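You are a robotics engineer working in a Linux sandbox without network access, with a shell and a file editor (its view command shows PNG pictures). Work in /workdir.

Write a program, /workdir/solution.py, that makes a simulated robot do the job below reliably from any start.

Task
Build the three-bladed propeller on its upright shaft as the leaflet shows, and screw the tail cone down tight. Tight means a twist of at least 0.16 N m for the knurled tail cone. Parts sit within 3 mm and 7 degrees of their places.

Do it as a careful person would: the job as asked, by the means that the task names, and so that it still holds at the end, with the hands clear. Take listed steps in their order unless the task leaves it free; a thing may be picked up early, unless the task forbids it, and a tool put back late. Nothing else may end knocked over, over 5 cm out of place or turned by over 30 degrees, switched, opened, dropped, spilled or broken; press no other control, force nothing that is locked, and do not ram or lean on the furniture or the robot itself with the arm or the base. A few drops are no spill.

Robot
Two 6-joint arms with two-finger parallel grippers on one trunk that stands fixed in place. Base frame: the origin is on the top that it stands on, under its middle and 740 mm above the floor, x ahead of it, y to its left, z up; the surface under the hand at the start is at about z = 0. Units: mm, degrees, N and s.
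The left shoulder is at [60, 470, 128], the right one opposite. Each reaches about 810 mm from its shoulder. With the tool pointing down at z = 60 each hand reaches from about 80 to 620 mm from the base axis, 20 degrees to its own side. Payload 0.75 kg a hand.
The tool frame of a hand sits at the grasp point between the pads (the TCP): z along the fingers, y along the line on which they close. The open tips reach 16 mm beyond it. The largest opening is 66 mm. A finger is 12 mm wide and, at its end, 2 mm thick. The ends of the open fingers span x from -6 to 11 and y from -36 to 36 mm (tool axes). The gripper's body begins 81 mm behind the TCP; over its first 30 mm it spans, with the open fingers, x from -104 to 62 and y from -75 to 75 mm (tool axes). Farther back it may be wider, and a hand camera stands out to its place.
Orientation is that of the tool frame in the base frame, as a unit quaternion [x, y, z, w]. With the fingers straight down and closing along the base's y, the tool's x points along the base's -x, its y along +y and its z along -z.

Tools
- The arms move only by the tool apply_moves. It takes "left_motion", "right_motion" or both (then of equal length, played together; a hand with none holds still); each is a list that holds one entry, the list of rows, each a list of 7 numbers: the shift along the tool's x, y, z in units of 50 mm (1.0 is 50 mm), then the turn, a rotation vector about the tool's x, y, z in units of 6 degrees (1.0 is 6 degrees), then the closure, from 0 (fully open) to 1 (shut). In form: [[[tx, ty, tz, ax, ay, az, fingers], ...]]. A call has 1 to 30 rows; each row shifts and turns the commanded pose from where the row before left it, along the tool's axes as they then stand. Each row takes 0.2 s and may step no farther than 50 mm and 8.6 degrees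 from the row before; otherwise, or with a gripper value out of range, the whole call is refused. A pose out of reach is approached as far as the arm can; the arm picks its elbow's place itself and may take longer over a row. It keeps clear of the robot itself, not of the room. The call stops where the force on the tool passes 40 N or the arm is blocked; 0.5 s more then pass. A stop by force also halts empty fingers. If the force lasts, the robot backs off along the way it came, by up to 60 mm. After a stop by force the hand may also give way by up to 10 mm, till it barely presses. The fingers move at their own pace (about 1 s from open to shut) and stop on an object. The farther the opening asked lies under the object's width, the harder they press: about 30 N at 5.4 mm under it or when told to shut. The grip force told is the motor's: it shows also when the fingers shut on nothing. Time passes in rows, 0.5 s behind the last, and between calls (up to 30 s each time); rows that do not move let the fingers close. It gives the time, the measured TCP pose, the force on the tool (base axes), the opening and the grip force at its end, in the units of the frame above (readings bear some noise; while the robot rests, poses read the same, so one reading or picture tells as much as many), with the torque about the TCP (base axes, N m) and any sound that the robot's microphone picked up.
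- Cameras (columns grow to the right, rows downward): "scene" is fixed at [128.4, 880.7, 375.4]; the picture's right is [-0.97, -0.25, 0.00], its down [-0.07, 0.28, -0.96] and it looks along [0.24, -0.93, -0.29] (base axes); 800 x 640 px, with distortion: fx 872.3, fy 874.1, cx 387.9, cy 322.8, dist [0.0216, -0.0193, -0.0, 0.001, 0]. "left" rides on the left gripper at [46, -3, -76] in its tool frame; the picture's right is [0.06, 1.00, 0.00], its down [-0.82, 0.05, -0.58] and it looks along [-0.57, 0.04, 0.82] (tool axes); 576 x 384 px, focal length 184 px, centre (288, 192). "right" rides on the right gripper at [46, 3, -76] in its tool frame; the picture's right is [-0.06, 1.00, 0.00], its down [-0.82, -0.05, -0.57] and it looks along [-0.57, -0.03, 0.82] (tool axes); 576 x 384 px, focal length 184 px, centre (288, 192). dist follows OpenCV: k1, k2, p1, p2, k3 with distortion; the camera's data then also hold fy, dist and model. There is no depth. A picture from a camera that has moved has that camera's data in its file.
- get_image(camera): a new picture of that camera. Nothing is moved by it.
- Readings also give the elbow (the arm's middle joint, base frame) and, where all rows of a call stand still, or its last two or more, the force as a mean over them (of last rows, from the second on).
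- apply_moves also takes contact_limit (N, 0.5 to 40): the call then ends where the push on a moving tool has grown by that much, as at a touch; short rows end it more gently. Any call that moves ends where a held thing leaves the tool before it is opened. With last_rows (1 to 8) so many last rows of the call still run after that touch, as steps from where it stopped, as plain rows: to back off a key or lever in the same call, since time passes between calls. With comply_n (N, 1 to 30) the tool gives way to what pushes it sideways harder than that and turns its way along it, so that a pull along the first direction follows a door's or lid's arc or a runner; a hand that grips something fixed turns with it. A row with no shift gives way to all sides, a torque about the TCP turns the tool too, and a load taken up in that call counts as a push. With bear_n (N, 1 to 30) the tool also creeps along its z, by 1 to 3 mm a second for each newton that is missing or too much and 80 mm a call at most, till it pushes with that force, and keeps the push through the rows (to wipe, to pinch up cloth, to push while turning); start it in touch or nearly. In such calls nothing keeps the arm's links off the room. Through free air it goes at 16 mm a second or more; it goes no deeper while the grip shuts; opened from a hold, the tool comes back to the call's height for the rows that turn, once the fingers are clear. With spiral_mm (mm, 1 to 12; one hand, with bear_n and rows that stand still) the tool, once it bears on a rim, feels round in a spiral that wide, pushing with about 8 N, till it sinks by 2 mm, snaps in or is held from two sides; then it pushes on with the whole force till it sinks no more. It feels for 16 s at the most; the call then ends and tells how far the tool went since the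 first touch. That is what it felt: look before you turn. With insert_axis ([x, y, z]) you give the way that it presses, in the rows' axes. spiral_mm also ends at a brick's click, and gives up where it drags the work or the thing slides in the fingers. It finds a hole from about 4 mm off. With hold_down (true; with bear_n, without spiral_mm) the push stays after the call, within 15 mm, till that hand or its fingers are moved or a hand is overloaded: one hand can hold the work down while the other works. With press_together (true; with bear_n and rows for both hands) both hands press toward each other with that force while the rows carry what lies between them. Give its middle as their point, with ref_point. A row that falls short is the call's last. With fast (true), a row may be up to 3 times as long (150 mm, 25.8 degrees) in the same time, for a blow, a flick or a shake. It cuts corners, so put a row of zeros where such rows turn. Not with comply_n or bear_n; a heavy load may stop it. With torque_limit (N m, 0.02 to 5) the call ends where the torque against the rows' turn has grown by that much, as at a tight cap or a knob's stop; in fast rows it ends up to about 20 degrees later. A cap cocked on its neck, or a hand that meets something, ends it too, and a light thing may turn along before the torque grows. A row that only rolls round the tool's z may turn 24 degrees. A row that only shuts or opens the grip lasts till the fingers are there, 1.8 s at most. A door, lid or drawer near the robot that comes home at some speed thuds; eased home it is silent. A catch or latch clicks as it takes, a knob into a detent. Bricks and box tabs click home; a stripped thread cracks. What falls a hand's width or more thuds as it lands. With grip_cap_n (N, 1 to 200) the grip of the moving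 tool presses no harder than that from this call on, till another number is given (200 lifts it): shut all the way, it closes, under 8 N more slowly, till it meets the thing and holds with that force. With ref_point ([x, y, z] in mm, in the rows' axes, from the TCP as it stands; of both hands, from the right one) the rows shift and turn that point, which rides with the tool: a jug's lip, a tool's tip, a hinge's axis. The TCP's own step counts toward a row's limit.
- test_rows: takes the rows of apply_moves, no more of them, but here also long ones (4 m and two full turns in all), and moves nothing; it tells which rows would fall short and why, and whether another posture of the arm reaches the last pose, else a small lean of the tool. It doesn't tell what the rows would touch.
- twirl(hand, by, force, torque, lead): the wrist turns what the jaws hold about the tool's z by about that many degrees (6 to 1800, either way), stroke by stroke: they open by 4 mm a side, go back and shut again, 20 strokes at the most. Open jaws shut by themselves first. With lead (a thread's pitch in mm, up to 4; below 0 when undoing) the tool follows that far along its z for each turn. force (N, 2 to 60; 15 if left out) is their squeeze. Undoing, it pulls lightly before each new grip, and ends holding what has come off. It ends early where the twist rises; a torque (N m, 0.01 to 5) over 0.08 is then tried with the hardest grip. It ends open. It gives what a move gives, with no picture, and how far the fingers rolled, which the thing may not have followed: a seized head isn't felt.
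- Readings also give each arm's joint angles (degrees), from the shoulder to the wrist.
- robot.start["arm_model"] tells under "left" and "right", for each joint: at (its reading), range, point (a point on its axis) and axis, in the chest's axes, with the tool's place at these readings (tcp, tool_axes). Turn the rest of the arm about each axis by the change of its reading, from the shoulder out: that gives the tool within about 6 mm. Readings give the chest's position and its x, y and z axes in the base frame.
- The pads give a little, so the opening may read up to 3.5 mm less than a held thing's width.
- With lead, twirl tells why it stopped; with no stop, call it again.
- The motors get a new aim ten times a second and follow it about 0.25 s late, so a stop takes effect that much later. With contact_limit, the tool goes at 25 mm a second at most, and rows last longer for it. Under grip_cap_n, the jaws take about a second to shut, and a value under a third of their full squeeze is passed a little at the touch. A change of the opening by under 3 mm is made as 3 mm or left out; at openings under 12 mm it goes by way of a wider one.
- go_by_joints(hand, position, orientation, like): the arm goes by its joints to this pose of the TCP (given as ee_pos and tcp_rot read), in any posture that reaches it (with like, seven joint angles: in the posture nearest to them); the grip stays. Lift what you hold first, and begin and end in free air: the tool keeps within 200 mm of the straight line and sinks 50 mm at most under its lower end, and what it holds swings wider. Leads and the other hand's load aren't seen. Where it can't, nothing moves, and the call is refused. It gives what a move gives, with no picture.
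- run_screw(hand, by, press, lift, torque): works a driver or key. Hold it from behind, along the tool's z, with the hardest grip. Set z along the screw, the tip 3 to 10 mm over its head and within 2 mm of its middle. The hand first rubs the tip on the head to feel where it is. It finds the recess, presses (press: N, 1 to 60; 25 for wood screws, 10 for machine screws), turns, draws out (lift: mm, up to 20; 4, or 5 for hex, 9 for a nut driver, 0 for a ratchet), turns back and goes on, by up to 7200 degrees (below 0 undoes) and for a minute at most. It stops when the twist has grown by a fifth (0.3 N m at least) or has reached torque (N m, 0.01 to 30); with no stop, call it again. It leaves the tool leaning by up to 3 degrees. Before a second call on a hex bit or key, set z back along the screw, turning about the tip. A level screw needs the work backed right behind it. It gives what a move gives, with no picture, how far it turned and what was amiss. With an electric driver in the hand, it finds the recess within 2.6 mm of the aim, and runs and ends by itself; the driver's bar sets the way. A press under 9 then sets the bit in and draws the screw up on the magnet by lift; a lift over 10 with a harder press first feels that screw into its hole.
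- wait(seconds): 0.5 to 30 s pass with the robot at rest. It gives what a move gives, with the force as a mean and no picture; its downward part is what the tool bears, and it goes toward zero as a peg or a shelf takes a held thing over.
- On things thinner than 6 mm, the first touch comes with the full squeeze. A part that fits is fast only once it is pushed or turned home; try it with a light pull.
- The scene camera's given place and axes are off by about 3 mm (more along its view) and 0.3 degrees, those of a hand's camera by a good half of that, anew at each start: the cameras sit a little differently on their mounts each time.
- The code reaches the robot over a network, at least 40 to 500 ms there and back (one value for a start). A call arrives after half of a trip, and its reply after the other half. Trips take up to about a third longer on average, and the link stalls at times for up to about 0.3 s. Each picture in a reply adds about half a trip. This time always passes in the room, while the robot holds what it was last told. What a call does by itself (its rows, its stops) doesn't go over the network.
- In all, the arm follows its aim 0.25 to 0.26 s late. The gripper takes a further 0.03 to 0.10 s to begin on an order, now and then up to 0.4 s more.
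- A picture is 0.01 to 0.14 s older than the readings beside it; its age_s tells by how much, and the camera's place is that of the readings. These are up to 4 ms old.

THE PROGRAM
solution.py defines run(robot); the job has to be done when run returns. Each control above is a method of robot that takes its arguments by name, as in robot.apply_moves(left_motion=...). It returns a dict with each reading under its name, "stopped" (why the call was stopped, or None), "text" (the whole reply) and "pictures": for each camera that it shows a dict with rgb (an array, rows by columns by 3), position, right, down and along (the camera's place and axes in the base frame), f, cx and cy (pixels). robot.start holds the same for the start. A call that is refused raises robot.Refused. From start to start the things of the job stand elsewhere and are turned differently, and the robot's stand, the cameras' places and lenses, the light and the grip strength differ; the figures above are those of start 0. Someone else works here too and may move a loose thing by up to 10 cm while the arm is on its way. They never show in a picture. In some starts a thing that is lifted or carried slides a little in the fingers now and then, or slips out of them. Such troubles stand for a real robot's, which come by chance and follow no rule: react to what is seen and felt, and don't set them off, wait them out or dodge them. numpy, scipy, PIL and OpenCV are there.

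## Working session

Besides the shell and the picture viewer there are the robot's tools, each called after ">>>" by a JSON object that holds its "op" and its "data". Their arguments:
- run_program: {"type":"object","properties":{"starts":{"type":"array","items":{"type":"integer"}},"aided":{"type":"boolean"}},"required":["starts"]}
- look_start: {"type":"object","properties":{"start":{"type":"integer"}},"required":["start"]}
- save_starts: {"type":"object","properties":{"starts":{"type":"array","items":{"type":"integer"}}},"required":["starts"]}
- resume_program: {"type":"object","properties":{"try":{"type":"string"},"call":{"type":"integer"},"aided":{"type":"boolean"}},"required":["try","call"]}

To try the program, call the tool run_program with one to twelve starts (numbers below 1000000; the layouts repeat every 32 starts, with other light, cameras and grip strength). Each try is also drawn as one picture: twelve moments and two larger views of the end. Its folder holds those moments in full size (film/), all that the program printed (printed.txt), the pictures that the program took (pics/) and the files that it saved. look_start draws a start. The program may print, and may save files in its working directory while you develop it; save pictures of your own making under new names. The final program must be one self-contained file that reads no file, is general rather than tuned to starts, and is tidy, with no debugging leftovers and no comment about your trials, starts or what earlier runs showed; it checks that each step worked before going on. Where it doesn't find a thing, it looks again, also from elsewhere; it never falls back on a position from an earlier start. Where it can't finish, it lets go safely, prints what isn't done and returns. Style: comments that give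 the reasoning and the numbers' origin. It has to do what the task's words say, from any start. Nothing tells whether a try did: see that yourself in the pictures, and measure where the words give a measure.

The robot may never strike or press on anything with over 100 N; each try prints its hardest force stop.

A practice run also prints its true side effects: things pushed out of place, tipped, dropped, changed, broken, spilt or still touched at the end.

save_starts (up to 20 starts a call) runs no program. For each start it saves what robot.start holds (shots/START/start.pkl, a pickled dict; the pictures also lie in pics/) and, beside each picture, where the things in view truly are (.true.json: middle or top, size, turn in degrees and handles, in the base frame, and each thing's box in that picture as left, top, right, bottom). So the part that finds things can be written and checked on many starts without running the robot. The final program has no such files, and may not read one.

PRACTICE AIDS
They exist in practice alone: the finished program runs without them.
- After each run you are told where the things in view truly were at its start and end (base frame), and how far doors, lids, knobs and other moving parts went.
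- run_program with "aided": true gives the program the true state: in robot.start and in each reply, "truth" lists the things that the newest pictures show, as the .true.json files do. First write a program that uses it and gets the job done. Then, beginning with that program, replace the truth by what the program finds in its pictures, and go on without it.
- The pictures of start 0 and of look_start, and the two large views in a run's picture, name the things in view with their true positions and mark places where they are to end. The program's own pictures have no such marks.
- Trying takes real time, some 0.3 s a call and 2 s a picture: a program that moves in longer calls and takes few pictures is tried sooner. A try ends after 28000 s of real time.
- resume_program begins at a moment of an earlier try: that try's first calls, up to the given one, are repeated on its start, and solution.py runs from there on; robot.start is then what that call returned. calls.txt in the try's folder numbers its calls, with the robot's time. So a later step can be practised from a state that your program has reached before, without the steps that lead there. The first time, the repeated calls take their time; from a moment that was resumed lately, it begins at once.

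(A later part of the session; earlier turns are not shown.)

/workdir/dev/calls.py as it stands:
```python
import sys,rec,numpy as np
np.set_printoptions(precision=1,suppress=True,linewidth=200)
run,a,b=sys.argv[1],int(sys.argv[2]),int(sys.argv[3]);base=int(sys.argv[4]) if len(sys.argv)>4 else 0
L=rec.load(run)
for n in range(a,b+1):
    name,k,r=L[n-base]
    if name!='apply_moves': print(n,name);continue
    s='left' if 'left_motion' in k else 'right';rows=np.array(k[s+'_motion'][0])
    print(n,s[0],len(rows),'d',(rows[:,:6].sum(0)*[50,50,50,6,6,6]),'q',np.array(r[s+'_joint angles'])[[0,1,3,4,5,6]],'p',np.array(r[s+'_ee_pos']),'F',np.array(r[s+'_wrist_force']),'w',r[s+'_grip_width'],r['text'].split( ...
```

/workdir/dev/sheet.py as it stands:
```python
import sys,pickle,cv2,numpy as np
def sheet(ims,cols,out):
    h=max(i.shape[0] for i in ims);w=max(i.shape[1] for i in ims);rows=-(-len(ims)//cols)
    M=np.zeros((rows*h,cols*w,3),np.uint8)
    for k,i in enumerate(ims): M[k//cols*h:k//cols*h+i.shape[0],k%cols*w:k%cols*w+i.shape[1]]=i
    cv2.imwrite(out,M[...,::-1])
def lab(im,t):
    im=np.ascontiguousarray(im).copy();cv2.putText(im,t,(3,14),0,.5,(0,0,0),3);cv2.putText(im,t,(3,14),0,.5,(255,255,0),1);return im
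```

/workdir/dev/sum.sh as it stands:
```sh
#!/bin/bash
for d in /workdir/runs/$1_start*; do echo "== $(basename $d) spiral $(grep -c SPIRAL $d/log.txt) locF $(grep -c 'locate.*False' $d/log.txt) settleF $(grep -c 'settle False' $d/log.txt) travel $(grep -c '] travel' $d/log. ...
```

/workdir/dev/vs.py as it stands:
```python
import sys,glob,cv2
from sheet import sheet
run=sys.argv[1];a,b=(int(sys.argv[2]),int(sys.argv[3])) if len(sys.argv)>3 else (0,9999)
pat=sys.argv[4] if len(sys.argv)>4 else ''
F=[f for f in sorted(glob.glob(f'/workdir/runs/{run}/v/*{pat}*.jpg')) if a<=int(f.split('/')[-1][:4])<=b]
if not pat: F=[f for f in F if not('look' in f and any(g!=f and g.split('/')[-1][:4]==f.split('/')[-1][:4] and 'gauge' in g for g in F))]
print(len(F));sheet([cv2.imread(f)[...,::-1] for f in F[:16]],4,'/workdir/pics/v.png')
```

>>> {"op": "run_program", "data": {"starts": [112,113,114,115,116,117,118,119,120,121,122,123]}}

```text
start 112: the program ran to its end; ended at 869 s after 482 calls; force stops 0; side effects: none; picture: runs/038_start112/film.png
truly, at the start (base frame, mm): flanged stern bearing middle [264.0, 223.0, 26.0], turned -171.0 degrees; red thrust washer middle [270.0, 280.0, 22.0], turned -90.0 degrees; dowelled hub half middle [424.0, 141.0, 23.0], turned 115.0 degrees; propeller vane middle [173.0, 65.0, 6.0], turned 75.0 degrees; propeller vane middle [316.0, -198.0, 16.0], turned -170.0 degrees; propeller vane middle [441.0, -15.0, 18.0], turned -36.0 degrees; toothed hub half middle [382.0, 300.0, 22.0], turned -157.0 degrees; knurled tail cone middle [484.0, 236.0, 16.0], turned -160.0 degrees; blue shaft block middle [320.0, 75.0, 64.0], turned -90.0 degrees; propeller board middle [345.0, 75.0, 18.0], turned -90.0 degrees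; propeller leaflet middle [626.0, 86.0, 133.0], turned -89.0 degrees; yellow duster middle [328.0, 556.0, 13.0], its own corners [[216.0, 480.0, 1.0], [433.0, 486.0, 1.0], [429.0, 641.0, 1.0], [228.0, 640.0, 1.0]], 40% lying open
truly, at the end (base frame, mm): flanged stern bearing middle [321.0, 75.0, 52.0], turned -179.0 degrees; red thrust washer middle [321.0, 74.0, 68.0], turned -100.0 degrees; dowelled hub half middle [321.0, 74.0, 81.0], turned 148.0 degrees; propeller vane middle [281.0, 99.0, 85.0], turned 148.0 degrees; propeller vane middle [362.0, 97.0, 85.0], turned 28.0 degrees; propeller vane middle [320.0, 28.0, 85.0], turned -91.0 degrees; toothed hub half middle [321.0, 74.0, 92.0], turned 148.0 degrees; knurled tail cone middle [321.0, 74.0, 122.0], turned -123.0 degrees; yellow duster middle [328.0, 556.0, 13.0], its own corners [[216.0, 480.0, 1.0], [433.0, 486.0, 1.0], [429.0, 641.0, 1.0], [228.0, 640.0, 1.0]], 40% lying open; propeller leaflet middle [626.0, 86.0, 133.0], turned -89.0 degrees; blue shaft block middle [321.0, 74.0, 64.0], turned -90.0 degrees; propeller board middle [345.0, 75.0, 18.0], turned -90.0 degrees
BUILT

start 113: the program ran to its end; ended at 946 s after 592 calls; force stops 0; side effects: none; picture: runs/038_start113/film.png
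truly, at the start (base frame, mm): flanged stern bearing middle [342.0, 275.0, 26.0], turned 98.0 degrees; red thrust washer middle [270.0, 230.0, 22.0], turned -90.0 degrees; dowelled hub half middle [435.0, 105.0, 23.0], turned 81.0 degrees; propeller vane middle [264.0, -189.0, 18.0], turned -104.0 degrees; propeller vane middle [423.0, -242.0, 16.0], turned -28.0 degrees; propeller vane middle [450.0, -146.0, 17.0], turned 2.0 degrees; toothed hub half middle [408.0, 234.0, 22.0], turned 7.0 degrees; knurled tail cone middle [454.0, -33.0, 26.0], turned -45.0 degrees; blue shaft block middle [320.0, 25.0, 64.0], turned -90.0 degrees; propeller board middle [345.0, 25.0, 18.0], turned -90.0 degrees; propeller leaflet middle [621.0, 33.0, 133.0], turned -93.0 degrees; yellow duster middle [329.0, 506.0, 13.0], its own corners [[216.0, 430.0, 1.0], [433.0, 436.0, 1.0], [429.0, 591.0, 1.0], [228.0, 590.0, 1.0]], 40% lying open
truly, at the end (base frame, mm): flanged stern bearing middle [321.0, 25.0, 52.0], turned 70.0 degrees; dowelled hub half middle [321.0, 25.0, 81.0], turned 30.0 degrees; propeller vane middle [321.0, -22.0, 85.0], turned -90.0 degrees; propeller vane middle [362.0, 48.0, 85.0], turned 29.0 degrees; propeller vane middle [281.0, 49.0, 85.0], turned 149.0 degrees; toothed hub half middle [321.0, 25.0, 92.0], turned 30.0 degrees; knurled tail cone middle [321.0, 25.0, 122.0], turned -152.0 degrees; yellow duster middle [329.0, 506.0, 13.0], its own corners [[216.0, 430.0, 1.0], [433.0, 436.0, 1.0], [429.0, 591.0, 1.0], [228.0, 590.0, 1.0]], 40% lying open; red tape gun middle [344.0, 779.0, 29.0], turned 10.0 degrees; propeller leaflet middle [621.0, 33.0, 133.0], turned -93.0 degrees; blue shaft block middle [321.0, 25.0, 64.0], turned -90.0 degrees
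Starting over on a part: stopped in row 6 (left hand): the held thing left the tool
BUILT

start 114: the program ran to its end; ended at 1022 s after 598 calls; force stops 0; side effects: none; picture: runs/038_start114/film.png
truly, at the start (base frame, mm): flanged stern bearing middle [188.0, 187.0, 14.0], turned -80.0 degrees; red thrust washer middle [270.0, 180.0, 22.0], turned -90.0 degrees; dowelled hub half middle [460.0, 7.0, 23.0], turned 103.0 degrees; propeller vane middle [183.0, -64.0, 6.0], turned -128.0 degrees; propeller vane middle [313.0, -218.0, 18.0], turned 131.0 degrees; propeller vane middle [457.0, -224.0, 18.0], turned 113.0 degrees; toothed hub half middle [402.0, 101.0, 22.0], turned 174.0 degrees; knurled tail cone middle [455.0, -120.0, 26.0], turned -17.0 degrees; blue shaft block middle [320.0, -25.0, 64.0], turned -90.0 degrees; propeller board middle [345.0, -25.0, 18.0], turned -90.0 degrees; propeller leaflet middle [613.0, -28.0, 133.0], turned -91.0 degrees; yellow duster middle [328.0, 456.0, 13.0], its own corners [[216.0, 380.0, 1.0], [433.0, 386.0, 1.0], [429.0, 541.0, 1.0], [228.0, 540.0, 1.0]], 40% lying open
truly, at the end (base frame, mm): dowelled hub half middle [320.0, -25.0, 81.0], turned 151.0 degrees; propeller vane middle [321.0, -72.0, 85.0], turned -89.0 degrees; propeller vane middle [279.0, -2.0, 85.0], turned 151.0 degrees; propeller vane middle [361.0, -1.0, 85.0], turned 30.0 degrees; toothed hub half middle [320.0, -25.0, 92.0], turned 150.0 degrees; knurled tail cone middle [321.0, -25.0, 122.0], turned 130.0 degrees; yellow duster middle [328.0, 456.0, 13.0], its own corners [[216.0, 380.0, 1.0], [433.0, 386.0, 1.0], [429.0, 541.0, 1.0], [228.0, 540.0, 1.0]], 40% lying open; red tape gun middle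 [344.0, 729.0, 29.0], turned 10.0 degrees; propeller leaflet middle [613.0, -28.0, 133.0], turned -91.0 degrees; blue shaft block middle [321.0, -25.0, 64.0], turned -90.0 degrees; propeller board middle [345.0, -25.0, 18.0], turned -90.0 degrees
Starting over on a part: the fingers missed the bearing
BUILT

start 115: the program ran to its end; ended at 902 s after 542 calls; force stops 0; side effects: none; picture: runs/038_start115/film.png
truly, at the start (base frame, mm): flanged stern bearing middle [232.0, 88.0, 26.0], turned 176.0 degrees; red thrust washer middle [270.0, 180.0, 22.0], turned -90.0 degrees; dowelled hub half middle [442.0, -107.0, 23.0], turned 165.0 degrees; propeller vane middle [170.0, -15.0, 6.0], turned 123.0 degrees; propeller vane middle [347.0, -219.0, 18.0], turned -64.0 degrees; propeller vane middle [460.0, -242.0, 17.0], turned 28.0 degrees; toothed hub half middle [442.0, 192.0, 22.0], turned 81.0 degrees; knurled tail cone middle [443.0, -1.0, 26.0], turned 67.0 degrees; blue shaft block middle [320.0, -25.0, 64.0], turned -90.0 degrees; propeller board middle [345.0, -25.0, 18.0], turned -90.0 degrees; propeller leaflet middle [619.0, -10.0, 133.0], turned -89.0 degrees; yellow duster middle [328.0, 456.0, 13.0], its own corners [[216.0, 380.0, 1.0], [433.0, 386.0, 1.0], [429.0, 541.0, 1.0], [228.0, 540.0, 1.0]], 40% lying open
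truly, at the end (base frame, mm): flanged stern bearing middle [321.0, -24.0, 52.0], turned 180.0 degrees; red thrust washer middle [321.0, -24.0, 68.0], turned -141.0 degrees; dowelled hub half middle [320.0, -25.0, 81.0], turned 150.0 degrees; propeller vane middle [361.0, -1.0, 85.0], turned 30.0 degrees; propeller vane middle [321.0, -72.0, 85.0], turned -90.0 degrees; propeller vane middle [279.0, -1.0, 85.0], turned 151.0 degrees; toothed hub half middle [320.0, -25.0, 92.0], turned 30.0 degrees; knurled tail cone middle [320.0, -24.0, 122.0], turned 136.0 degrees; propeller leaflet middle [619.0, -10.0, 133.0], turned -89.0 degrees; blue shaft block middle [320.0, -24.0, 64.0], turned -90.0 degrees; propeller board middle [345.0, -25.0, 18.0], turned -90.0 degrees
Starting over on a part: stopped in row 9 (right hand): the held thing left the tool
BUILT

start 116: the program ran to its end; ended at 829 s after 476 calls; force stops 0; side effects: none; picture: runs/038_start116/film.png
truly, at the start (base frame, mm): flanged stern bearing middle [270.0, 105.0, 26.0], turned -90.0 degrees; red thrust washer middle [270.0, 180.0, 22.0], turned -90.0 degrees; dowelled hub half middle [431.0, -33.0, 23.0], turned 158.0 degrees; propeller vane middle [171.0, -32.0, 6.0], turned 106.0 degrees; propeller vane middle [342.0, -230.0, 18.0], turned 167.0 degrees; propeller vane middle [463.0, 75.0, 16.0], turned -8.0 degrees; toothed hub half middle [399.0, 199.0, 22.0], turned -1.0 degrees; knurled tail cone middle [503.0, 159.0, 14.0], turned 8.0 degrees; blue shaft block middle [320.0, -25.0, 64.0], turned -90.0 degrees; propeller board middle [345.0, -25.0, 18.0], turned -90.0 degrees; propeller leaflet middle [621.0, -61.0, 133.0], turned -92.0 degrees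; yellow duster middle [328.0, 456.0, 13.0], its own corners [[216.0, 380.0, 1.0], [433.0, 386.0, 1.0], [429.0, 541.0, 1.0], [228.0, 540.0, 1.0]], 40% lying open
truly, at the end (base frame, mm): flanged stern bearing middle [320.0, -24.0, 52.0], turned -98.0 degrees; dowelled hub half middle [321.0, -25.0, 81.0], turned 151.0 degrees; propeller vane middle [361.0, -1.0, 85.0], turned 31.0 degrees; propeller vane middle [279.0, -3.0, 85.0], turned 152.0 degrees; propeller vane middle [321.0, -71.0, 85.0], turned -90.0 degrees; toothed hub half middle [321.0, -25.0, 92.0], turned 31.0 degrees; knurled tail cone middle [320.0, -24.0, 122.0], turned -6.0 degrees; propeller leaflet middle [621.0, -61.0, 133.0], turned -92.0 degrees; blue shaft block middle [320.0, -24.0, 64.0], turned -90.0 degrees; propeller board middle [345.0, -25.0, 18.0], turned -90.0 degrees
BUILT

start 117: the program ran to its end; ended at 1009 s after 523 calls; force stops 0; side effects: none; picture: runs/038_start117/film.png
truly, at the start (base frame, mm): flanged stern bearing middle [362.0, 210.0, 20.0], turned -71.0 degrees; red thrust washer middle [220.0, 130.0, 22.0], turned -90.0 degrees; dowelled hub half middle [435.0, 2.0, 18.0], turned -11.0 degrees; propeller vane middle [123.0, -147.0, 6.0], turned -59.0 degrees; propeller vane middle [293.0, -247.0, 30.0], turned -90.0 degrees; propeller vane middle [410.0, -117.0, 16.0], turned -145.0 degrees; toothed hub half middle [372.0, 102.0, 22.0], turned 164.0 degrees; knurled tail cone middle [444.0, 94.0, 14.0], turned 101.0 degrees; blue shaft block middle [270.0, -75.0, 64.0], turned -90.0 degrees; propeller board middle [295.0, -75.0, 18.0], turned -90.0 degrees; propeller leaflet middle [575.0, -75.0, 133.0], turned -90.0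 degrees; yellow duster middle [279.0, 406.0, 13.0], its own corners [[166.0, 330.0, 1.0], [383.0, 336.0, 1.0], [379.0, 491.0, 1.0], [178.0, 490.0, 1.0]], 40% lying open
truly, at the end (base frame, mm): flanged stern bearing middle [270.0, -75.0, 52.0], turned 154.0 degrees; red thrust washer middle [270.0, -75.0, 68.0], turned -98.0 degrees; dowelled hub half middle [270.0, -75.0, 81.0], turned -89.0 degrees; propeller vane middle [311.0, -51.0, 85.0], turned 30.0 degrees; propeller vane middle [271.0, -122.0, 85.0], turned -90.0 degrees; propeller vane middle [229.0, -53.0, 85.0], turned 152.0 degrees; toothed hub half middle [270.0, -75.0, 92.0], turned 150.0 degrees; knurled tail cone middle [270.0, -75.0, 122.0], turned 4.0 degrees; propeller leaflet middle [575.0, -75.0, 133.0], turned -90.0 degrees; propeller board middle [295.0, -75.0, 18.0], turned -90.0 degrees; blue shaft block middle [270.0, -75.0, 64.0], turned -90.0 degrees
BUILT

start 118: the program ran to its end; ended at 849 s after 502 calls; force stops 0; side effects: none; picture: runs/038_start118/film.png
truly, at the start (base frame, mm): flanged stern bearing middle [301.0, 204.0, 26.0], turned -157.0 degrees; red thrust washer middle [270.0, 280.0, 22.0], turned -90.0 degrees; dowelled hub half middle [479.0, 291.0, 20.0], turned 27.0 degrees; propeller vane middle [214.0, -164.0, 13.0], turned 11.0 degrees; propeller vane middle [343.0, -97.0, 30.0], turned -90.0 degrees; propeller vane middle [467.0, 24.0, 15.0], turned -12.0 degrees; toothed hub half middle [360.0, 290.0, 22.0], turned -90.0 degrees; knurled tail cone middle [512.0, 174.0, 14.0], turned 2.0 degrees; blue shaft block middle [320.0, 75.0, 64.0], turned -90.0 degrees; propeller board middle [345.0, 75.0, 18.0], turned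 -90.0 degrees; yellow duster middle [329.0, 556.0, 13.0], its own corners [[216.0, 480.0, 1.0], [433.0, 486.0, 1.0], [429.0, 641.0, 1.0], [228.0, 640.0, 1.0]], 40% lying open
truly, at the end (base frame, mm): propeller vane middle [362.0, 96.0, 85.0], turned 28.0 degrees; propeller vane middle [320.0, 27.0, 85.0], turned -90.0 degrees; propeller vane middle [281.0, 99.0, 85.0], turned 148.0 degrees; toothed hub half middle [321.0, 74.0, 92.0], turned -92.0 degrees; knurled tail cone middle [321.0, 74.0, 122.0], turned 124.0 degrees; yellow duster middle [329.0, 556.0, 13.0], its own corners [[216.0, 480.0, 1.0], [433.0, 486.0, 1.0], [429.0, 641.0, 1.0], [228.0, 640.0, 1.0]], 40% lying open; blue shaft block middle [321.0, 74.0, 64.0], turned -90.0 degrees; propeller board middle [345.0, 74.0, 18.0], turned -90.0 degrees; propeller leaflet middle [625.0, 44.0, 133.0], turned -90.0 degrees
BUILT

start 119: the program ran to its end; ended at 1054 s after 591 calls; force stops 0; side effects: none; picture: runs/038_start119/film.png
truly, at the start (base frame, mm): flanged stern bearing middle [296.0, 157.0, 26.0], turned 73.0 degrees; red thrust washer middle [270.0, 230.0, 22.0], turned -90.0 degrees; dowelled hub half middle [436.0, 24.0, 23.0], turned -121.0 degrees; propeller vane middle [204.0, -156.0, 9.0], turned 88.0 degrees; propeller vane middle [343.0, -147.0, 30.0], turned -90.0 degrees; propeller vane middle [416.0, -186.0, 18.0], turned -109.0 degrees; toothed hub half middle [447.0, 249.0, 22.0], turned -176.0 degrees; knurled tail cone middle [451.0, -38.0, 26.0], turned 50.0 degrees; blue shaft block middle [320.0, 25.0, 64.0], turned -90.0 degrees; propeller board middle [345.0, 25.0, 18.0], turned -90.0 degrees; propeller leaflet middle [612.0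, 60.0, 133.0], turned -91.0 degrees; yellow duster middle [329.0, 506.0, 13.0], its own corners [[216.0, 430.0, 1.0], [433.0, 436.0, 1.0], [429.0, 591.0, 1.0], [228.0, 590.0, 1.0]], 40% lying open
truly, at the end (base frame, mm): dowelled hub half middle [320.0, 25.0, 81.0], turned -91.0 degrees; propeller vane middle [280.0, 49.0, 85.0], turned 150.0 degrees; propeller vane middle [321.0, -22.0, 85.0], turned -90.0 degrees; propeller vane middle [361.0, 48.0, 85.0], turned 29.0 degrees; toothed hub half middle [321.0, 25.0, 92.0], turned -89.0 degrees; knurled tail cone middle [320.0, 25.0, 122.0], turned 31.0 degrees; yellow duster middle [329.0, 506.0, 13.0], its own corners [[216.0, 430.0, 1.0], [433.0, 436.0, 1.0], [429.0, 591.0, 1.0], [228.0, 590.0, 1.0]], 40% lying open; propeller leaflet middle [612.0, 60.0, 133.0], turned -91.0 degrees; red tape gun middle [344.0, 779.0, 29.0], turned 10.0 degrees; blue shaft block middle [320.0, 25.0, 64.0], turned -90.0 degrees
BUILT

start 120: the program ran to its end; ended at 1122 s after 563 calls; force stops 0; side effects: none; picture: runs/038_start120/film.png
truly, at the start (base frame, mm): flanged stern bearing middle [276.0, 130.0, 26.0], turned 73.0 degrees; red thrust washer middle [270.0, 230.0, 22.0], turned -90.0 degrees; dowelled hub half middle [360.0, 155.0, 29.0], turned -90.0 degrees; propeller vane middle [250.0, -143.0, 18.0], turned -48.0 degrees; propeller vane middle [343.0, -147.0, 30.0], turned -90.0 degrees; propeller vane middle [415.0, 48.0, 18.0], turned 96.0 degrees; toothed hub half middle [437.0, 221.0, 22.0], turned -37.0 degrees; knurled tail cone middle [454.0, 137.0, 26.0], turned 165.0 degrees; blue shaft block middle [320.0, 25.0, 64.0], turned -90.0 degrees; propeller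 board middle [345.0, 25.0, 18.0], turned -90.0 degrees; propeller leaflet middle [616.0, 14.0, 133.0], turned -91.0 degrees; yellow duster middle [328.0, 506.0, 13.0], its own corners [[216.0, 430.0, 1.0], [433.0, 436.0, 1.0], [429.0, 591.0, 1.0], [228.0, 590.0, 1.0]], 40% lying open
truly, at the end (base frame, mm): dowelled hub half middle [320.0, 26.0, 81.0], turned -90.0 degrees; propeller vane middle [279.0, 49.0, 85.0], turned 150.0 degrees; propeller vane middle [321.0, -21.0, 85.0], turned -89.0 degrees; propeller vane middle [361.0, 50.0, 85.0], turned 31.0 degrees; toothed hub half middle [320.0, 26.0, 92.0], turned -89.0 degrees; knurled tail cone middle [320.0, 26.0, 122.0], turned 166.0 degrees; yellow duster middle [328.0, 506.0, 13.0], its own corners [[216.0, 430.0, 1.0], [433.0, 436.0, 1.0], [429.0, 591.0, 1.0], [228.0, 590.0, 1.0]], 40% lying open; red tape gun middle [344.0, 779.0, 29.0], turned 10.0 degrees; blue shaft block middle [320.0, 26.0, 64.0], turned -90.0 degrees
Starting over on a part: the toothed half is not where it was
BUILT

start 121: the program ran to its end; ended at 1031 s after 572 calls; force stops 0; side effects: none; picture: runs/038_start121/film.png
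truly, at the start (base frame, mm): flanged stern bearing middle [300.0, 210.0, 20.0], turned 112.0 degrees; red thrust washer middle [220.0, 130.0, 22.0], turned -90.0 degrees; dowelled hub half middle [371.0, -10.0, 23.0], turned 84.0 degrees; propeller vane middle [162.0, -337.0, 12.0], turned 141.0 degrees; propeller vane middle [274.0, -192.0, 18.0], turned 168.0 degrees; propeller vane middle [391.0, -296.0, 18.0], turned 137.0 degrees; toothed hub half middle [349.0, 135.0, 22.0], turned -92.0 degrees; knurled tail cone middle [450.0, 122.0, 14.0], turned 19.0 degrees; blue shaft block middle [270.0, -75.0, 64.0], turned -90.0 degrees; propeller board middle [295.0, -75.0, 18.0], turned -90.0 degrees; propeller leaflet middle [565.0, -74.0, 133.0], turned -89.0 degrees; yellow duster middle [278.0, 406.0, 13.0], its own corners [[166.0, 330.0, 1.0], [383.0, 336.0, 1.0], [379.0, 491.0, 1.0], [178.0, 490.0, 1.0]], 40% lying open
truly, at the end (base frame, mm): flanged stern bearing middle [271.0, -75.0, 52.0], turned -18.0 degrees; red thrust washer middle [271.0, -75.0, 68.0], turned -101.0 degrees; dowelled hub half middle [271.0, -75.0, 81.0], turned 149.0 degrees; propeller vane middle [270.0, -122.0, 85.0], turned -90.0 degrees; propeller vane middle [311.0, -52.0, 85.0], turned 30.0 degrees; propeller vane middle [230.0, -51.0, 85.0], turned 150.0 degrees; toothed hub half middle [271.0, -75.0, 92.0], turned -90.0 degrees; knurled tail cone middle [270.0, -75.0, 122.0], turned -145.0 degrees; propeller leaflet middle [565.0, -74.0, 133.0], turned -89.0 degrees; propeller board middle [295.0, -75.0, 18.0], turned -90.0 degrees; blue shaft block middle [270.0, -75.0, 64.0], turned -90.0 degrees
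Starting over on a part: the dowelled half is not where it was
BUILT

start 122: the program ran to its end; ended at 862 s after 500 calls; force stops 0; side effects: none; picture: runs/038_start122/film.png
truly, at the start (base frame, mm): flanged stern bearing middle [381.0, 229.0, 14.0], turned 177.0 degrees; red thrust washer middle [220.0, 130.0, 22.0], turned -90.0 degrees; dowelled hub half middle [410.0, -22.0, 23.0], turned 12.0 degrees; propeller vane middle [185.0, -255.0, 18.0], turned 99.0 degrees; propeller vane middle [293.0, -247.0, 30.0], turned -90.0 degrees; propeller vane middle [373.0, -247.0, 30.0], turned -90.0 degrees; toothed hub half middle [310.0, 140.0, 22.0], turned -90.0 degrees; knurled tail cone middle [394.0, -153.0, 26.0], turned -102.0 degrees; blue shaft block middle [270.0, -75.0, 64.0], turned -90.0 degrees; propeller board middle [295.0, -75.0, 18.0], turned -90.0 degrees; propeller leaflet middle [560.0, -76.0, 133.0], turned -91.0 degrees; yellow duster middle [278.0, 406.0, 13.0], its own corners [[166.0, 330.0, 1.0], [383.0, 336.0, 1.0], [379.0, 491.0, 1.0], [178.0, 490.0, 1.0]], 40% lying open
truly, at the end (base frame, mm): flanged stern bearing middle [270.0, -74.0, 52.0], turned 110.0 degrees; dowelled hub half middle [270.0, -74.0, 81.0], turned 30.0 degrees; propeller vane middle [229.0, -51.0, 85.0], turned 150.0 degrees; propeller vane middle [270.0, -121.0, 85.0], turned -90.0 degrees; propeller vane middle [311.0, -51.0, 85.0], turned 30.0 degrees; toothed hub half middle [270.0, -74.0, 92.0], turned -90.0 degrees; knurled tail cone middle [270.0, -74.0, 122.0], turned -168.0 degrees; yellow duster middle [278.0, 406.0, 13.0], its own corners [[166.0, 330.0, 1.0], [383.0, 336.0, 1.0], [379.0, 491.0, 1.0],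 [178.0, 490.0, 1.0]], 40% lying open; propeller leaflet middle [560.0, -76.0, 133.0], turned -91.0 degrees; red tape gun middle [294.0, 679.0, 29.0], turned 10.0 degrees; propeller board middle [295.0, -74.0, 18.0], turned -90.0 degrees; blue shaft block middle [270.0, -74.0, 64.0], turned -90.0 degrees
BUILT

start 123: the program ran to its end; ended at 1015 s after 557 calls; force stops 0; side effects: none; picture: runs/038_start123/film.png
truly, at the start (base frame, mm): flanged stern bearing middle [198.0, 361.0, 14.0], turned -111.0 degrees; red thrust washer middle [270.0, 280.0, 22.0], turned -90.0 degrees; dowelled hub half middle [438.0, -10.0, 23.0], turned -168.0 degrees; propeller vane middle [212.0, 107.0, 11.0], turned -77.0 degrees; propeller vane middle [309.0, -74.0, 18.0], turned 139.0 degrees; propeller vane middle [403.0, -140.0, 18.0], turned 76.0 degrees; toothed hub half middle [436.0, 107.0, 22.0], turned -116.0 degrees; knurled tail cone middle [394.0, 276.0, 26.0], turned 99.0 degrees; blue shaft block middle [320.0, 75.0, 64.0], turned -90.0 degrees; propeller board middle [345.0, 75.0, 18.0], turned -90.0 degrees; propeller leaflet middle [609.0, -42.0, 133.0], turned -91.0 degrees; yellow duster middle [329.0, 556.0, 13.0], its own corners [[216.0, 480.0, 1.0], [433.0, 486.0, 1.0], [429.0, 641.0, 1.0], [228.0, 640.0, 1.0]], 40% lying open
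truly, at the end (base frame, mm): dowelled hub half middle [321.0, 76.0, 81.0], turned 145.0 degrees; propeller vane middle [283.0, 103.0, 85.0], turned 145.0 degrees; propeller vane middle [364.0, 95.0, 85.0], turned 24.0 degrees; propeller vane middle [317.0, 29.0, 85.0], turned -96.0 degrees; toothed hub half middle [321.0, 76.0, 92.0], turned -96.0 degrees; knurled tail cone middle [321.0, 76.0, 122.0], turned -91.0 degrees; yellow duster middle [329.0, 556.0, 13.0], its own corners [[216.0, 480.0, 1.0], [433.0, 486.0, 1.0], [429.0, 641.0, 1.0], [228.0, 640.0, 1.0]], 40% lying open; blue shaft block middle [321.0, 76.0, 64.0], turned -90.0 degrees; propeller board middle [346.0, 76.0, 18.0], turned -90.0 degrees; propeller leaflet middle [609.0, -42.0, 133.0], turned -91.0 degrees
BUILT
```

```bash
cd /workdir; dev/sum.sh 038; grep -E "hub|cone|snug|roll|CHECK" runs/038_start123/log.txt | tail -60 | cut -c1-150
```

```text
== 038_start112 spiral 0 locF 1 settleF 0 travel 0 setdown 1 wall 1698 cpu 79
[471 848s] snug 0.348 roll -143.2
== 038_start113 spiral 0 locF 0 settleF 3 travel 0 setdown 1 wall 1893 cpu 106
[301 468s] LOWER FAILED vane 0
[308 482s] LOWER FAILED vane 0
[315 496s] LOWER FAILED vane 0
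[347 547s] STOP stopped in row 6 (left hand): the held thing left the tool; the commanded pose is now the measured one []
[347 547s] TROUBLE stopped in row 6 (left hand): the held thing left the tool
[581 929s] snug 0.329 roll -146.9
== 038_start114 spiral 0 locF 0 settleF 8 travel 0 setdown 2 wall 1882 cpu 153
[41 90s] TROUBLE the fingers missed the bearing
[586 1001s] snug 0.328 roll -149.2
== 038_start115 spiral 0 locF 0 settleF 5 travel 1 setdown 1 wall 1782 cpu 103
[166 276s] STOP stopped in row 9 (right hand): the held thing left the tool; the commanded pose is now the measured one []
[166 276s] TROUBLE stopped in row 9 (right hand): the held thing left the tool
[530 880s] snug 0.331 roll -150.7
== 038_start116 spiral 0 locF 0 settleF 1 travel 0 setdown 1 wall 1643 cpu 88
[464 807s] snug 0.329 roll -143.6
== 038_start117 spiral 0 locF 1 settleF 2 travel 1 setdown 2 wall 1829 cpu 110
[511 985s] snug 0.328 roll -149.5
== 038_start118 spiral 0 locF 0 settleF 2 travel 0 setdown 2 wall 1751 cpu 106
[223 347s] LOWER FAILED vane 0
[230 362s] LOWER FAILED vane 0
[237 378s] LOWER FAILED vane 0
[491 831s] snug 0.391 roll -146.4
== 038_start119 spiral 0 locF 0 settleF 3 travel 3 setdown 2 wall 2036 cpu 114
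[309 512s] LOWER FAILED vane 0
[316 528s] LOWER FAILED vane 0
[323 543s] LOWER FAILED vane 0
[332 543s] RETAKE vane
[580 1035s] snug 0.326 roll -145.2
== 038_start120 spiral 0 locF 0 settleF 6 travel 0 setdown 1 wall 2002 cpu 98
[273 515s] LOWER FAILED vane 0
[280 532s] LOWER FAILED vane 0
[287 550s] LOWER FAILED vane 0
[296 550s] RETAKE vane
[325 600s] TROUBLE the toothed half is not where it was
[552 1100s] snug 0.360 roll -150.1
== 038_start121 spiral 0 locF 0 settleF 2 travel 0 setdown 3 wall 1957 cpu 155
[115 184s] TROUBLE the dowelled half is not where it was
[133 184s] stray 224
[560 1008s] snug 0.323 roll -146.3
== 038_start122 spiral 0 locF 0 settleF 4 travel 0 setdown 1 wall 1791 cpu 88
[276 444s] LOWER FAILED vane 0
[283 459s] LOWER FAILED vane 0
[290 474s] LOWER FAILED vane 0
[488 839s] snug 0.330 roll -150.6
== 038_start123 spiral 0 locF 0 settleF 3 travel 0 setdown 2 wall 1945 cpu 109
[212 363s] LOWER FAILED vane 0
[219 379s] LOWER FAILED vane 0
[226 395s] LOWER FAILED vane 0
[279 482s] RETAKE vane
[384 683s] LOWER FAILED toothed half 2
[392 701s] LOWER FAILED toothed half 2
[546 996s] snug 0.330 roll -150.6
[176 287s] CHECKPOINT 176 vane
[199 327s] hub 0.5 -> -89.2
[213 363s] hub 3.0 -> -86.2
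[220 379s] hub 2.7 -> -83.5
[227 395s] hub 2.4 -> -81.1
[235 395s] hub 8.5 -> -72.7
[235 395s] CHECKPOINT 235 vane
[261 450s] hub -1.2 -> -73.9
[279 482s] hub 8.3 -> -65.6
[279 482s] CHECKPOINT 279 vane
[301 533s] hub 2.5 -> -63.1
[301 533s] CHECKPOINT 301 vane
[326 577s] hub -0.1 -> -63.3
[341 603s] hub 4.6 -> -58.6
[341 603s] CHECKPOINT 341 toothed half
[366 638s] hub -0.2 -> -58.8
[373 638s] hub 0.0 -> -58.8
[386 683s] hub 4.0 -> -54.8
[394 701s] hub 4.9 -> -49.9
[399 716s] hub 2.7 -> -47.2
[401 716s] hub 0.7 -> -61.6
[403 716s] hub 0.0 -> -76.6
[405 716s] hub -0.4 -> -90.4
[413 716s] hub -0.3 -> -90.7
[413 716s] CHECKPOINT 413 cone
[414 716s] === PLAN cone left cost 12.7 at [391. 250.  31.] lean 59 grip 50
[420 716s] sight cone 0.72 [391.1 250.9  31.5] tilt 107.9 xhead -115.0 zhead 64
[421 716s] === PLAN cone left cost 12.5 at [391. 251.  31.] lean 59 grip 50
[442 796s] CHECKPOINT 442 cone
[443 796s] === PLAN cone left cost 0.9 at [191.  29.   0.] lean 0 grip 0
[451 796s] sight cone 0.49 [192.8  28.4   0.6] tilt 0.0 xhead -0.0 zhead -78
[452 796s] === PLAN cone left cost 0.5 at [193.  28.   1.] lean 0 grip 0
[476 838s] hub 1.3 -> -89.4
[476 838s] cone 8.70 score 0.59 [ 0.06 -0.28] hand [ 0.06 -1.08 19.22]
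[483 863s] roll False 149.4 twist 0.066 F [-3.8, 6.5, -0.1]
[487 863s] hub 0.1 -> -89.3
[487 863s] cone 7.59 score 0.61 [ 0.04 -0.25] hand [-0.5   0.5  16.85]
[492 884s] roll False 149.1 twist 0.069 F [2.7, -3.7, 7.1]
[496 884s] hub 0.1 -> -89.2
[496 884s] cone 6.52 score 0.62 [-0.   -0.18] hand [-0.92  0.76 17.49]
[501 903s] roll False 149.5 twist 0.098 F [-2.6, 3.1, 4.5]
[505 903s] hub 0.1 -> -89.1
[505 903s] cone 5.50 score 0.61 [ 0.05 -0.21] hand [ 0.17  0.4  20.13]
[507 918s] roll False 149.7 twist 0.030 F [-1.6, 1.4, -0.8]
[511 918s] hub -0.0 -> -89.2
[511 918s] cone 4.43 score 0.60 [-0.1 -0.1] hand [-0.25  0.67 18.44]
[513 933s] roll False 149.6 twist 0.084 F [-5.1, 7.0, -2.1]
[517 933s] hub -0.0 -> -89.2
[517 933s] cone 3.47 score 0.63 [-0.01 -0.2 ] hand [-0.24  0.01 18.78]
[519 948s] roll False 149.5 twist 0.020 F [2.0, -2.5, 0.7]
[523 948s] hub -0.1 -> -89.3
[523 948s] cone 2.46 score 0.61 [ 0.01 -0.27] hand [ 0.22  0.63 18.05]
[525 964s] roll False 149.6 twist 0.057 F [-5.1, 5.2, 0.1]
[529 964s] hub 0.1 -> -89.2
[529 964s] cone 1.37 score 0.61 [-0.08 -0.16] hand [ 0.09 -0.06 17.71]
[534 979s] roll True -78.3 twist -0.307 F [2.7, -3.3, 2.7]
[538 979s] hub -0.1 -> -89.3
[538 979s] cone 1.03 score 0.66 [-0.19 -0.13] hand [-0.73 -0.87 18.16]
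[546 996s] snug 0.330 roll -150.6
[554 996s] hub -0.7 -> -90.0
```

```bash
cd /workdir; awk -F'[][ ]' '$2>=195 && $2<=301' runs/038_start123/log.txt | cut -c1-150; tail -8 runs/038_start123/log.txt; python3 dev/vs.py 038_start123 536 560
```

```text
[195 327s] gauge 0.59 [ 4.7  0.1 11. ] [-1.6 -0.6 -1.4]
[199 327s] gauge 0.63 [ 4.5  0.  11.4] [-1.1 -1.1 -0.9]
[199 327s] hub 0.5 -> -89.2
[199 327s] miss [-0.1  0.4 17.7 -0.3  0.3 -0.7]
[200 348s] miss [-0.5 -0.1 17.3 -0.4  0.4 -0.6]
[201 349s] miss [-0.6  0.1 16.2 -0.5  0.5 -0.6]
[202 350s] miss [-0.5 -0.2  9.4 -1.1  0.8 -0.7]
[203 352s] miss [-0.7  0.1  8.2 -1.1  0.8 -0.7]
[204 353s] miss [-0.6  0.3  7.7 -1.1  0.9 -0.8]
[205 354s] miss [-0.4  0.3  6.4 -1.2  1.  -0.8]
[206 354s] gauge 0.64 [ 4.4  0.1 11.5] [-1.3 -0.8 -0.9]
[206 354s] miss [-0.2  0.4  5.9 -0.9  0.7 -1.1]
[207 357s] miss [ 0.5  0.8  6.1  0.7 -0.2  0.3]
[209 363s] miss [ 1.1  0.9  6.2  0.8 -0.6  0.3]
[212 363s] gauge 0.64 [ 4.4  0.1 11.5] [-1.3 -0.6 -0.9]
[212 363s] miss [ 1.5  0.6  5.7  0.9 -0.8  0.2]
[212 363s] LOWER FAILED vane 0
[213 363s] hub 3.0 -> -86.2
[214 373s] miss [ 1.   0.5  5.9  0.8 -0.5 -0.2]
[216 379s] miss [ 1.4  0.7  5.8  0.8 -0.7  0.2]
[219 379s] gauge 0.64 [ 4.6  0.2 11.3] [-1.5 -0.2 -1.2]
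[219 379s] miss [ 1.6  0.7  5.8  1.2 -1.   0.5]
[219 379s] LOWER FAILED vane 0
[220 379s] hub 2.7 -> -83.5
[221 389s] miss [ 1.1  0.8  6.1  0.9 -0.7 -0.1]
[223 395s] miss [ 1.3  0.9  5.9  0.7 -0.4  0.1]
[226 395s] gauge 0.66 [ 4.6  0.2 11.3] [-1.4 -0.2 -1. ]
[226 395s] miss [ 1.5  0.8  5.8  0.8 -0.3 -0.1]
[226 395s] LOWER FAILED vane 0
[227 395s] hub 2.4 -> -81.1
[235 395s] hub 8.5 -> -72.7
[235 395s] on_stack vane 0.75 [-1.5  0.2  0.2  4.3  0.6 -8.1]
[235 395s] on_stack vane 0.22 [  1.   -1.2   4.6  -1.4   3.4 -11.9]
[235 395s] on_stack vane 0.20 [ 0.7  1.3 -0.3 -0.3 -0.6  2.9]
[235 395s] stack [('vane', True)]
[235 395s] CHECKPOINT 235 vane
[236 395s] === PLAN vane right cost 4.4 at [ 336. -103.   22.] lean 24 grip 30
[240 395s] sight vane 1.00 [ 335.4 -103.1   21.9] tilt 18.1 xhead 139.6 zhead -156
[241 395s] === PLAN vane right cost 4.2 at [ 335. -103.   22.] lean 27 grip 30
[250 448s] settle False [-0.2  0.2  0.3 -0.5  0.7  0.2]
[252 450s] grip right 0 -> 7.75 32.8
[254 450s] gauge 0.75 [ 2.7 -0.1 13.8] [0. 0. 0.]
[254 450s] picked True lean 26 grip 29
[254 450s] start_on
[257 450s] gauge 0.78 [ 2.8 -0.1 13.9] [0.1 0.4 0.1]
[261 450s] gauge 0.48 [ 2.7 -0.1 13.9] [-0.  -0.5  0.2]
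[261 450s] hub -1.2 -> -73.9
[261 450s] miss [ 0.2  0.5 16.3  0.1 -0.5  0.9]
[262 470s] miss [ 0.2  0.4 16.1  0.2 -0.6  0.9]
[263 471s] miss [ 0.4  0.1 12.4 -0.2 -0.3  0.9]
[264 473s] miss [ 0.9 -0.5  5.4 -0.9 -0.1  0.8]
[265 473s] gauge 0.31 [ 2.7 -1.2 13.9] [-0.4 -0.1 -1.8]
[265 473s] miss [ 1.7 -1.4  4.9 -1.7 -0.3  2.8]
[266 475s] miss [ 2.3 -0.9  3.1 -0.1 -0.7 -0. ]
[268 482s] miss [ 1.5  0.6  3.4  0.2 -0.5 -0. ]
[271 482s] gauge 0.28 [ 2.9 -1.3 14. ] [-0.7 -0.1 -1.8]
[271 482s] miss [ 1.   0.9  2.8  0.6 -0.3  0.2]
[279 482s] hub 8.3 -> -65.6
[279 482s] on_stack vane 0.70 [-0.8  0.4 -0.2  2.7  1.  -8.7]
[279 482s] on_stack vane 0.48 [ 2.1 -2.2  4.2 -3.   2.7 -8.3]
[279 482s] on_stack vane 0.22 [-0.8 -1.6  4.5 -2.3 -1.1 -6.6]
[279 482s] stack [('vane', True), ('vane', False)]
[279 482s] CHECKPOINT 279 vane
[279 482s] RETAKE vane
[289 525s] grip left 0 -> 7.75 32.9
[290 527s] miss [ 1.  -2.1  3.  -0.6 -0.5 -0.5]
[292 533s] miss [ 0.9 -2.   0.7 -0.6 -0.2 -0.4]
[293 533s] gauge 0.62 [ 3.8  0.3 13.2] [0. 0. 0.]
[293 533s] miss [-0.1 -1.6  2.3 -2.9  1.9 -0.7]
[301 533s] hub 2.5 -> -63.1
[301 533s] on_stack vane 0.72 [-1.  -0.4  0.8  3.6  0.3 -7.5]
[301 533s] on_stack vane 0.68 [ 1.7 -1.2  0.7 -1.8  3.7 -4.3]
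[301 533s] on_stack vane 0.21 [ 0.2  0.9  0.9  2.   3.9 -8.2]
[301 533s] stack [('vane', True), ('vane', True)]
[301 533s] CHECKPOINT 301 vane
[534 979s] roll True -78.3 twist -0.307 F [2.7, -3.3, 2.7]
[538 979s] hub -0.1 -> -89.3
[538 979s] cone 1.03 score 0.66 [-0.19 -0.13] hand [-0.73 -0.87 18.16]
[542 991s] settle False [ 0.5 -0.2 -1.4  0.9  0.5 -0.9]
[543 992s] grip left 0 -> 15.4 32.9
[546 996s] snug 0.330 roll -150.6
[554 996s] hub -0.7 -> -90.0
[557 1015s] wall 1945.6066100597382 robot 1748.4930670261383 cpu 109.609822797
3
```

View /workdir/pics/v.png

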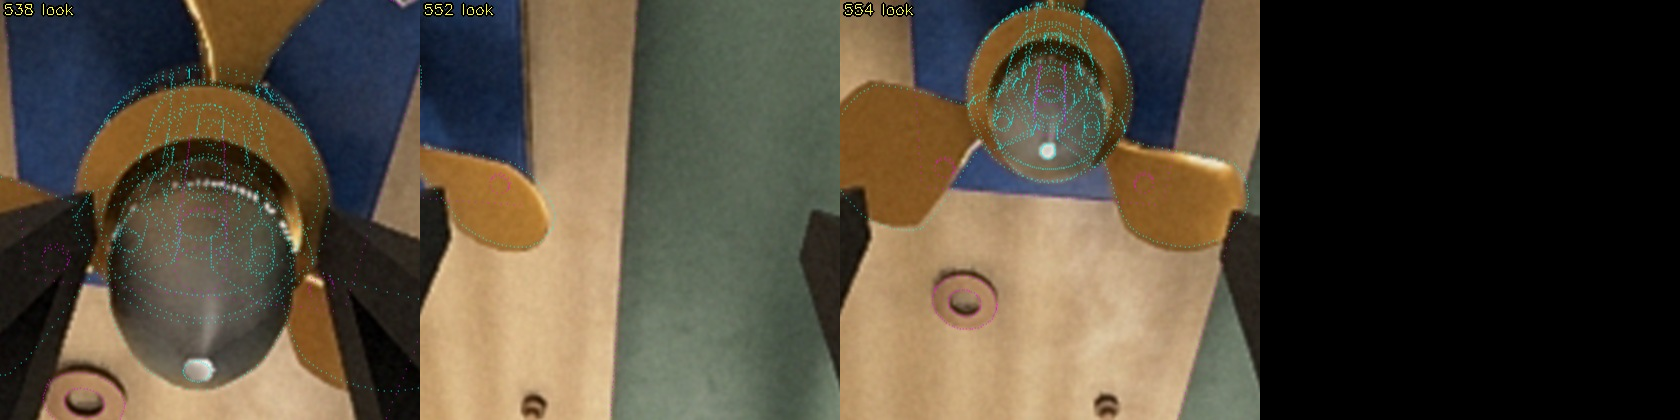

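```bash
cd /workdir; python3 dev/vs.py 038_start123 199 235; cd dev; python3 calls.py 038_start123 199 232 | cut -c1-220
```

```text
12
199 get_image
200 r 3 d [-2.6  0.2  4.3  0.2 -0.4  0.2] q [ 56.8  31.3  72.2  23.3  54.6 136.7] p [321.6  47.3 111.6] F [-4.4 -5.   1. ] w 15.5 
201 r 3 d [-2.6  0.2  4.3  0.2 -0.4  0.2] q [ 56.8  31.4  72.2  23.3  54.6 136.7] p [321.5  47.5 110.5] F [-6.3 -8.8  2.2] w 15.5 
202 r 3 d [-2.6  0.2  4.3  0.2 -0.4  0.2] q [ 56.8  32.1  72.2  23.3  54.4 136.8] p [321.7  47.4 103.8] F [ -7.5 -10.7  -1.5] w 15.5 
203 r 3 d [-2.6  0.2  4.3  0.2 -0.4  0.2] q [ 56.8  32.2  72.2  23.3  54.4 136.8] p [321.5  47.7 102.6] F [0.8 1.7 6.7] w 15.5 
204 r 3 d [-2.6  0.2  4.3  0.2 -0.4  0.2] q [ 56.8  32.3  72.1  23.3  54.4 136.8] p [321.6  47.9 102.1] F [ -5.9 -11.2   6.7] w 15.5 
205 r 3 d [-2.6  0.2  4.3  0.2 -0.4  0.2] q [ 56.8  32.5  72.   23.3  54.4 136.9] p [321.9  47.9 100.8] F [ -7.7 -11.5   9.3] w 15.5 
206 get_image
207 r 7 d [ 4.9  0.6 -7.3 -1.3  2.6 -1.7] q [ 56.5  31.8  73.8  24.9  52.2 133.7] p [322.9  48.  100.2] F [ 1.1 -1.   9.8] w 15.5 
208 r 21 d [ 0.2 -0.1 -0.2  0.   0.  -0.1] q [ 56.7  31.6  74.1  24.3  51.7 133.8] p [323.3  47.9 100.3] F [ -6.3 -10.2   3.6] w 15.5 
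209 r 3 d [-2.2  0.1  3.4  0.2 -0.3  0.1] q [ 56.6  31.7  74.   24.6  51.7 133.7] p [323.4  48.  100.3] F [-5.6 -7.8  6.7] w 15.5 
210 r 21 d [ 0.2 -0.1 -0.2  0.   0.  -0.1] q [ 56.6  31.7  74.   24.4  51.6 133.7] p [323.8  48.   99.9] F [-2.6 -6.4  9. ] w 15.5 
211 r 3 d [-2.2  0.1  3.4  0.2 -0.3  0.1] q [ 56.6  31.7  74.1  24.5  51.6 133.7] p [323.8  48.   99.9] F [ 0.5 -2.7 13.3] w 15.5 
212 get_image
213 get_image
214 r 7 d [ 5.   1.  -7.   1.1  0.5 -2.9] q [ 56.1  32.5  72.6  25.7  53.6 130.6] p [324.6  48.1 100.3] F [ -7.8 -10.8   4.6] w 15.5 
215 r 21 d [ 0.2 -0.1 -0.2  0.   0.  -0.1] q [ 56.1  32.6  72.4  25.4  53.7 130.4] p [324.9  48.2 100.3] F [-1.5 -3.2  6.1] w 15.5 
216 r 3 d [-2.2  0.   3.4  0.2 -0.3  0.1] q [ 56.1  32.6  72.4  25.5  53.7 130.4] p [325.   48.3 100.2] F [-10.1 -16.1   5.9] w 15.5 
217 r 21 d [ 0.2 -0.1 -0.2  0.   0.  -0.1] q [ 56.1  32.7  72.2  25.5  53.9 130.3] p [325.1  48.4 100.1] F [ -8.9 -15.8   5.1] w 15.5 
218 r 3 d [-2.2  0.   3.4  0.2 -0.3  0.1] q [ 56.   32.7  72.2  25.6  54.  130.1] p [325.1  48.4 100.2] F [-0.9 -3.7 11.9] w 15.5 
219 get_image
220 get_image
221 r 7 d [ 4.7  1.1 -6.7  1.1  0.1 -2.4] q [ 55.7  33.6  70.5  26.   56.1 128.2] p [325.9  48.9 100.5] F [ -7.4 -12.3   4.4] w 15.5 
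222 r 21 d [ 0.2 -0.1 -0.2  0.   0.  -0.1] q [ 55.7  33.7  70.3  25.9  56.3 128.2] p [326.1  48.9 100.3] F [-4.3 -9.   6.4] w 15.5 
223 r 3 d [-2.2  0.   3.4  0.2 -0.3  0.1] q [ 55.6  33.9  70.   26.2  56.6 128.1] p [326.2  49.  100.4] F [ -9.1 -14.1   5.1] w 15.5 
224 r 21 d [ 0.2 -0.1 -0.2  0.   0.  -0.1] q [ 55.7  33.8  70.1  26.   56.5 128. ] p [326.3  49.1 100.2] F [ -9.6 -15.    6.1] w 15.5 
225 r 3 d [-2.2  0.   3.4  0.2 -0.3  0.1] q [ 55.6  33.9  70.   26.2  56.5 128. ] p [326.3  49.2 100.3] F [ 1.9 -0.7 13.3] w 15.5 
226 get_image
227 get_image
228 r 1 d [  9.6   1.  -14.9  -0.9   1.3  -0.7] q [ 55.6  33.9  70.1  26.4  56.5 128. ] p [326.4  49.2 100.3] F [2.3 2.7 5.4] w 15.5 
229 r 3 d [0. 0. 0. 0. 0. 0.] q [ 55.6  33.8  70.1  26.7  56.5 127.8] p [325.8  49.7 100.8] F [-0.7 -0.9 -0.8] w 28.6 
230 r 12 d [ 27.4  -2.1 -42.6  -2.5   3.9  -1.9] q [ 55.6  29.2  70.2  26.5  56.4 128. ] p [325.8  49.6 146.7] F [-2.9 -3.4 -1.3] w 28.6 
231 r 3 d [0. 0. 0. 0. 0. 0.] q [ 55.6  29.2  70.1  26.5  56.7 128. ] p [325.3  49.3 146.8] F [-5.1 -6.7 -3.5] w 65.5 
232 r 21 d [ -45.3  -45.2  -34.7   12.1  -23.6 -118. ] q [60.1 24.1 71.8 -9.3 67.5 31.7] p [351.7 -23.3 157.2] F [ 2.2  3.7 -0.1] w 65.5 
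```

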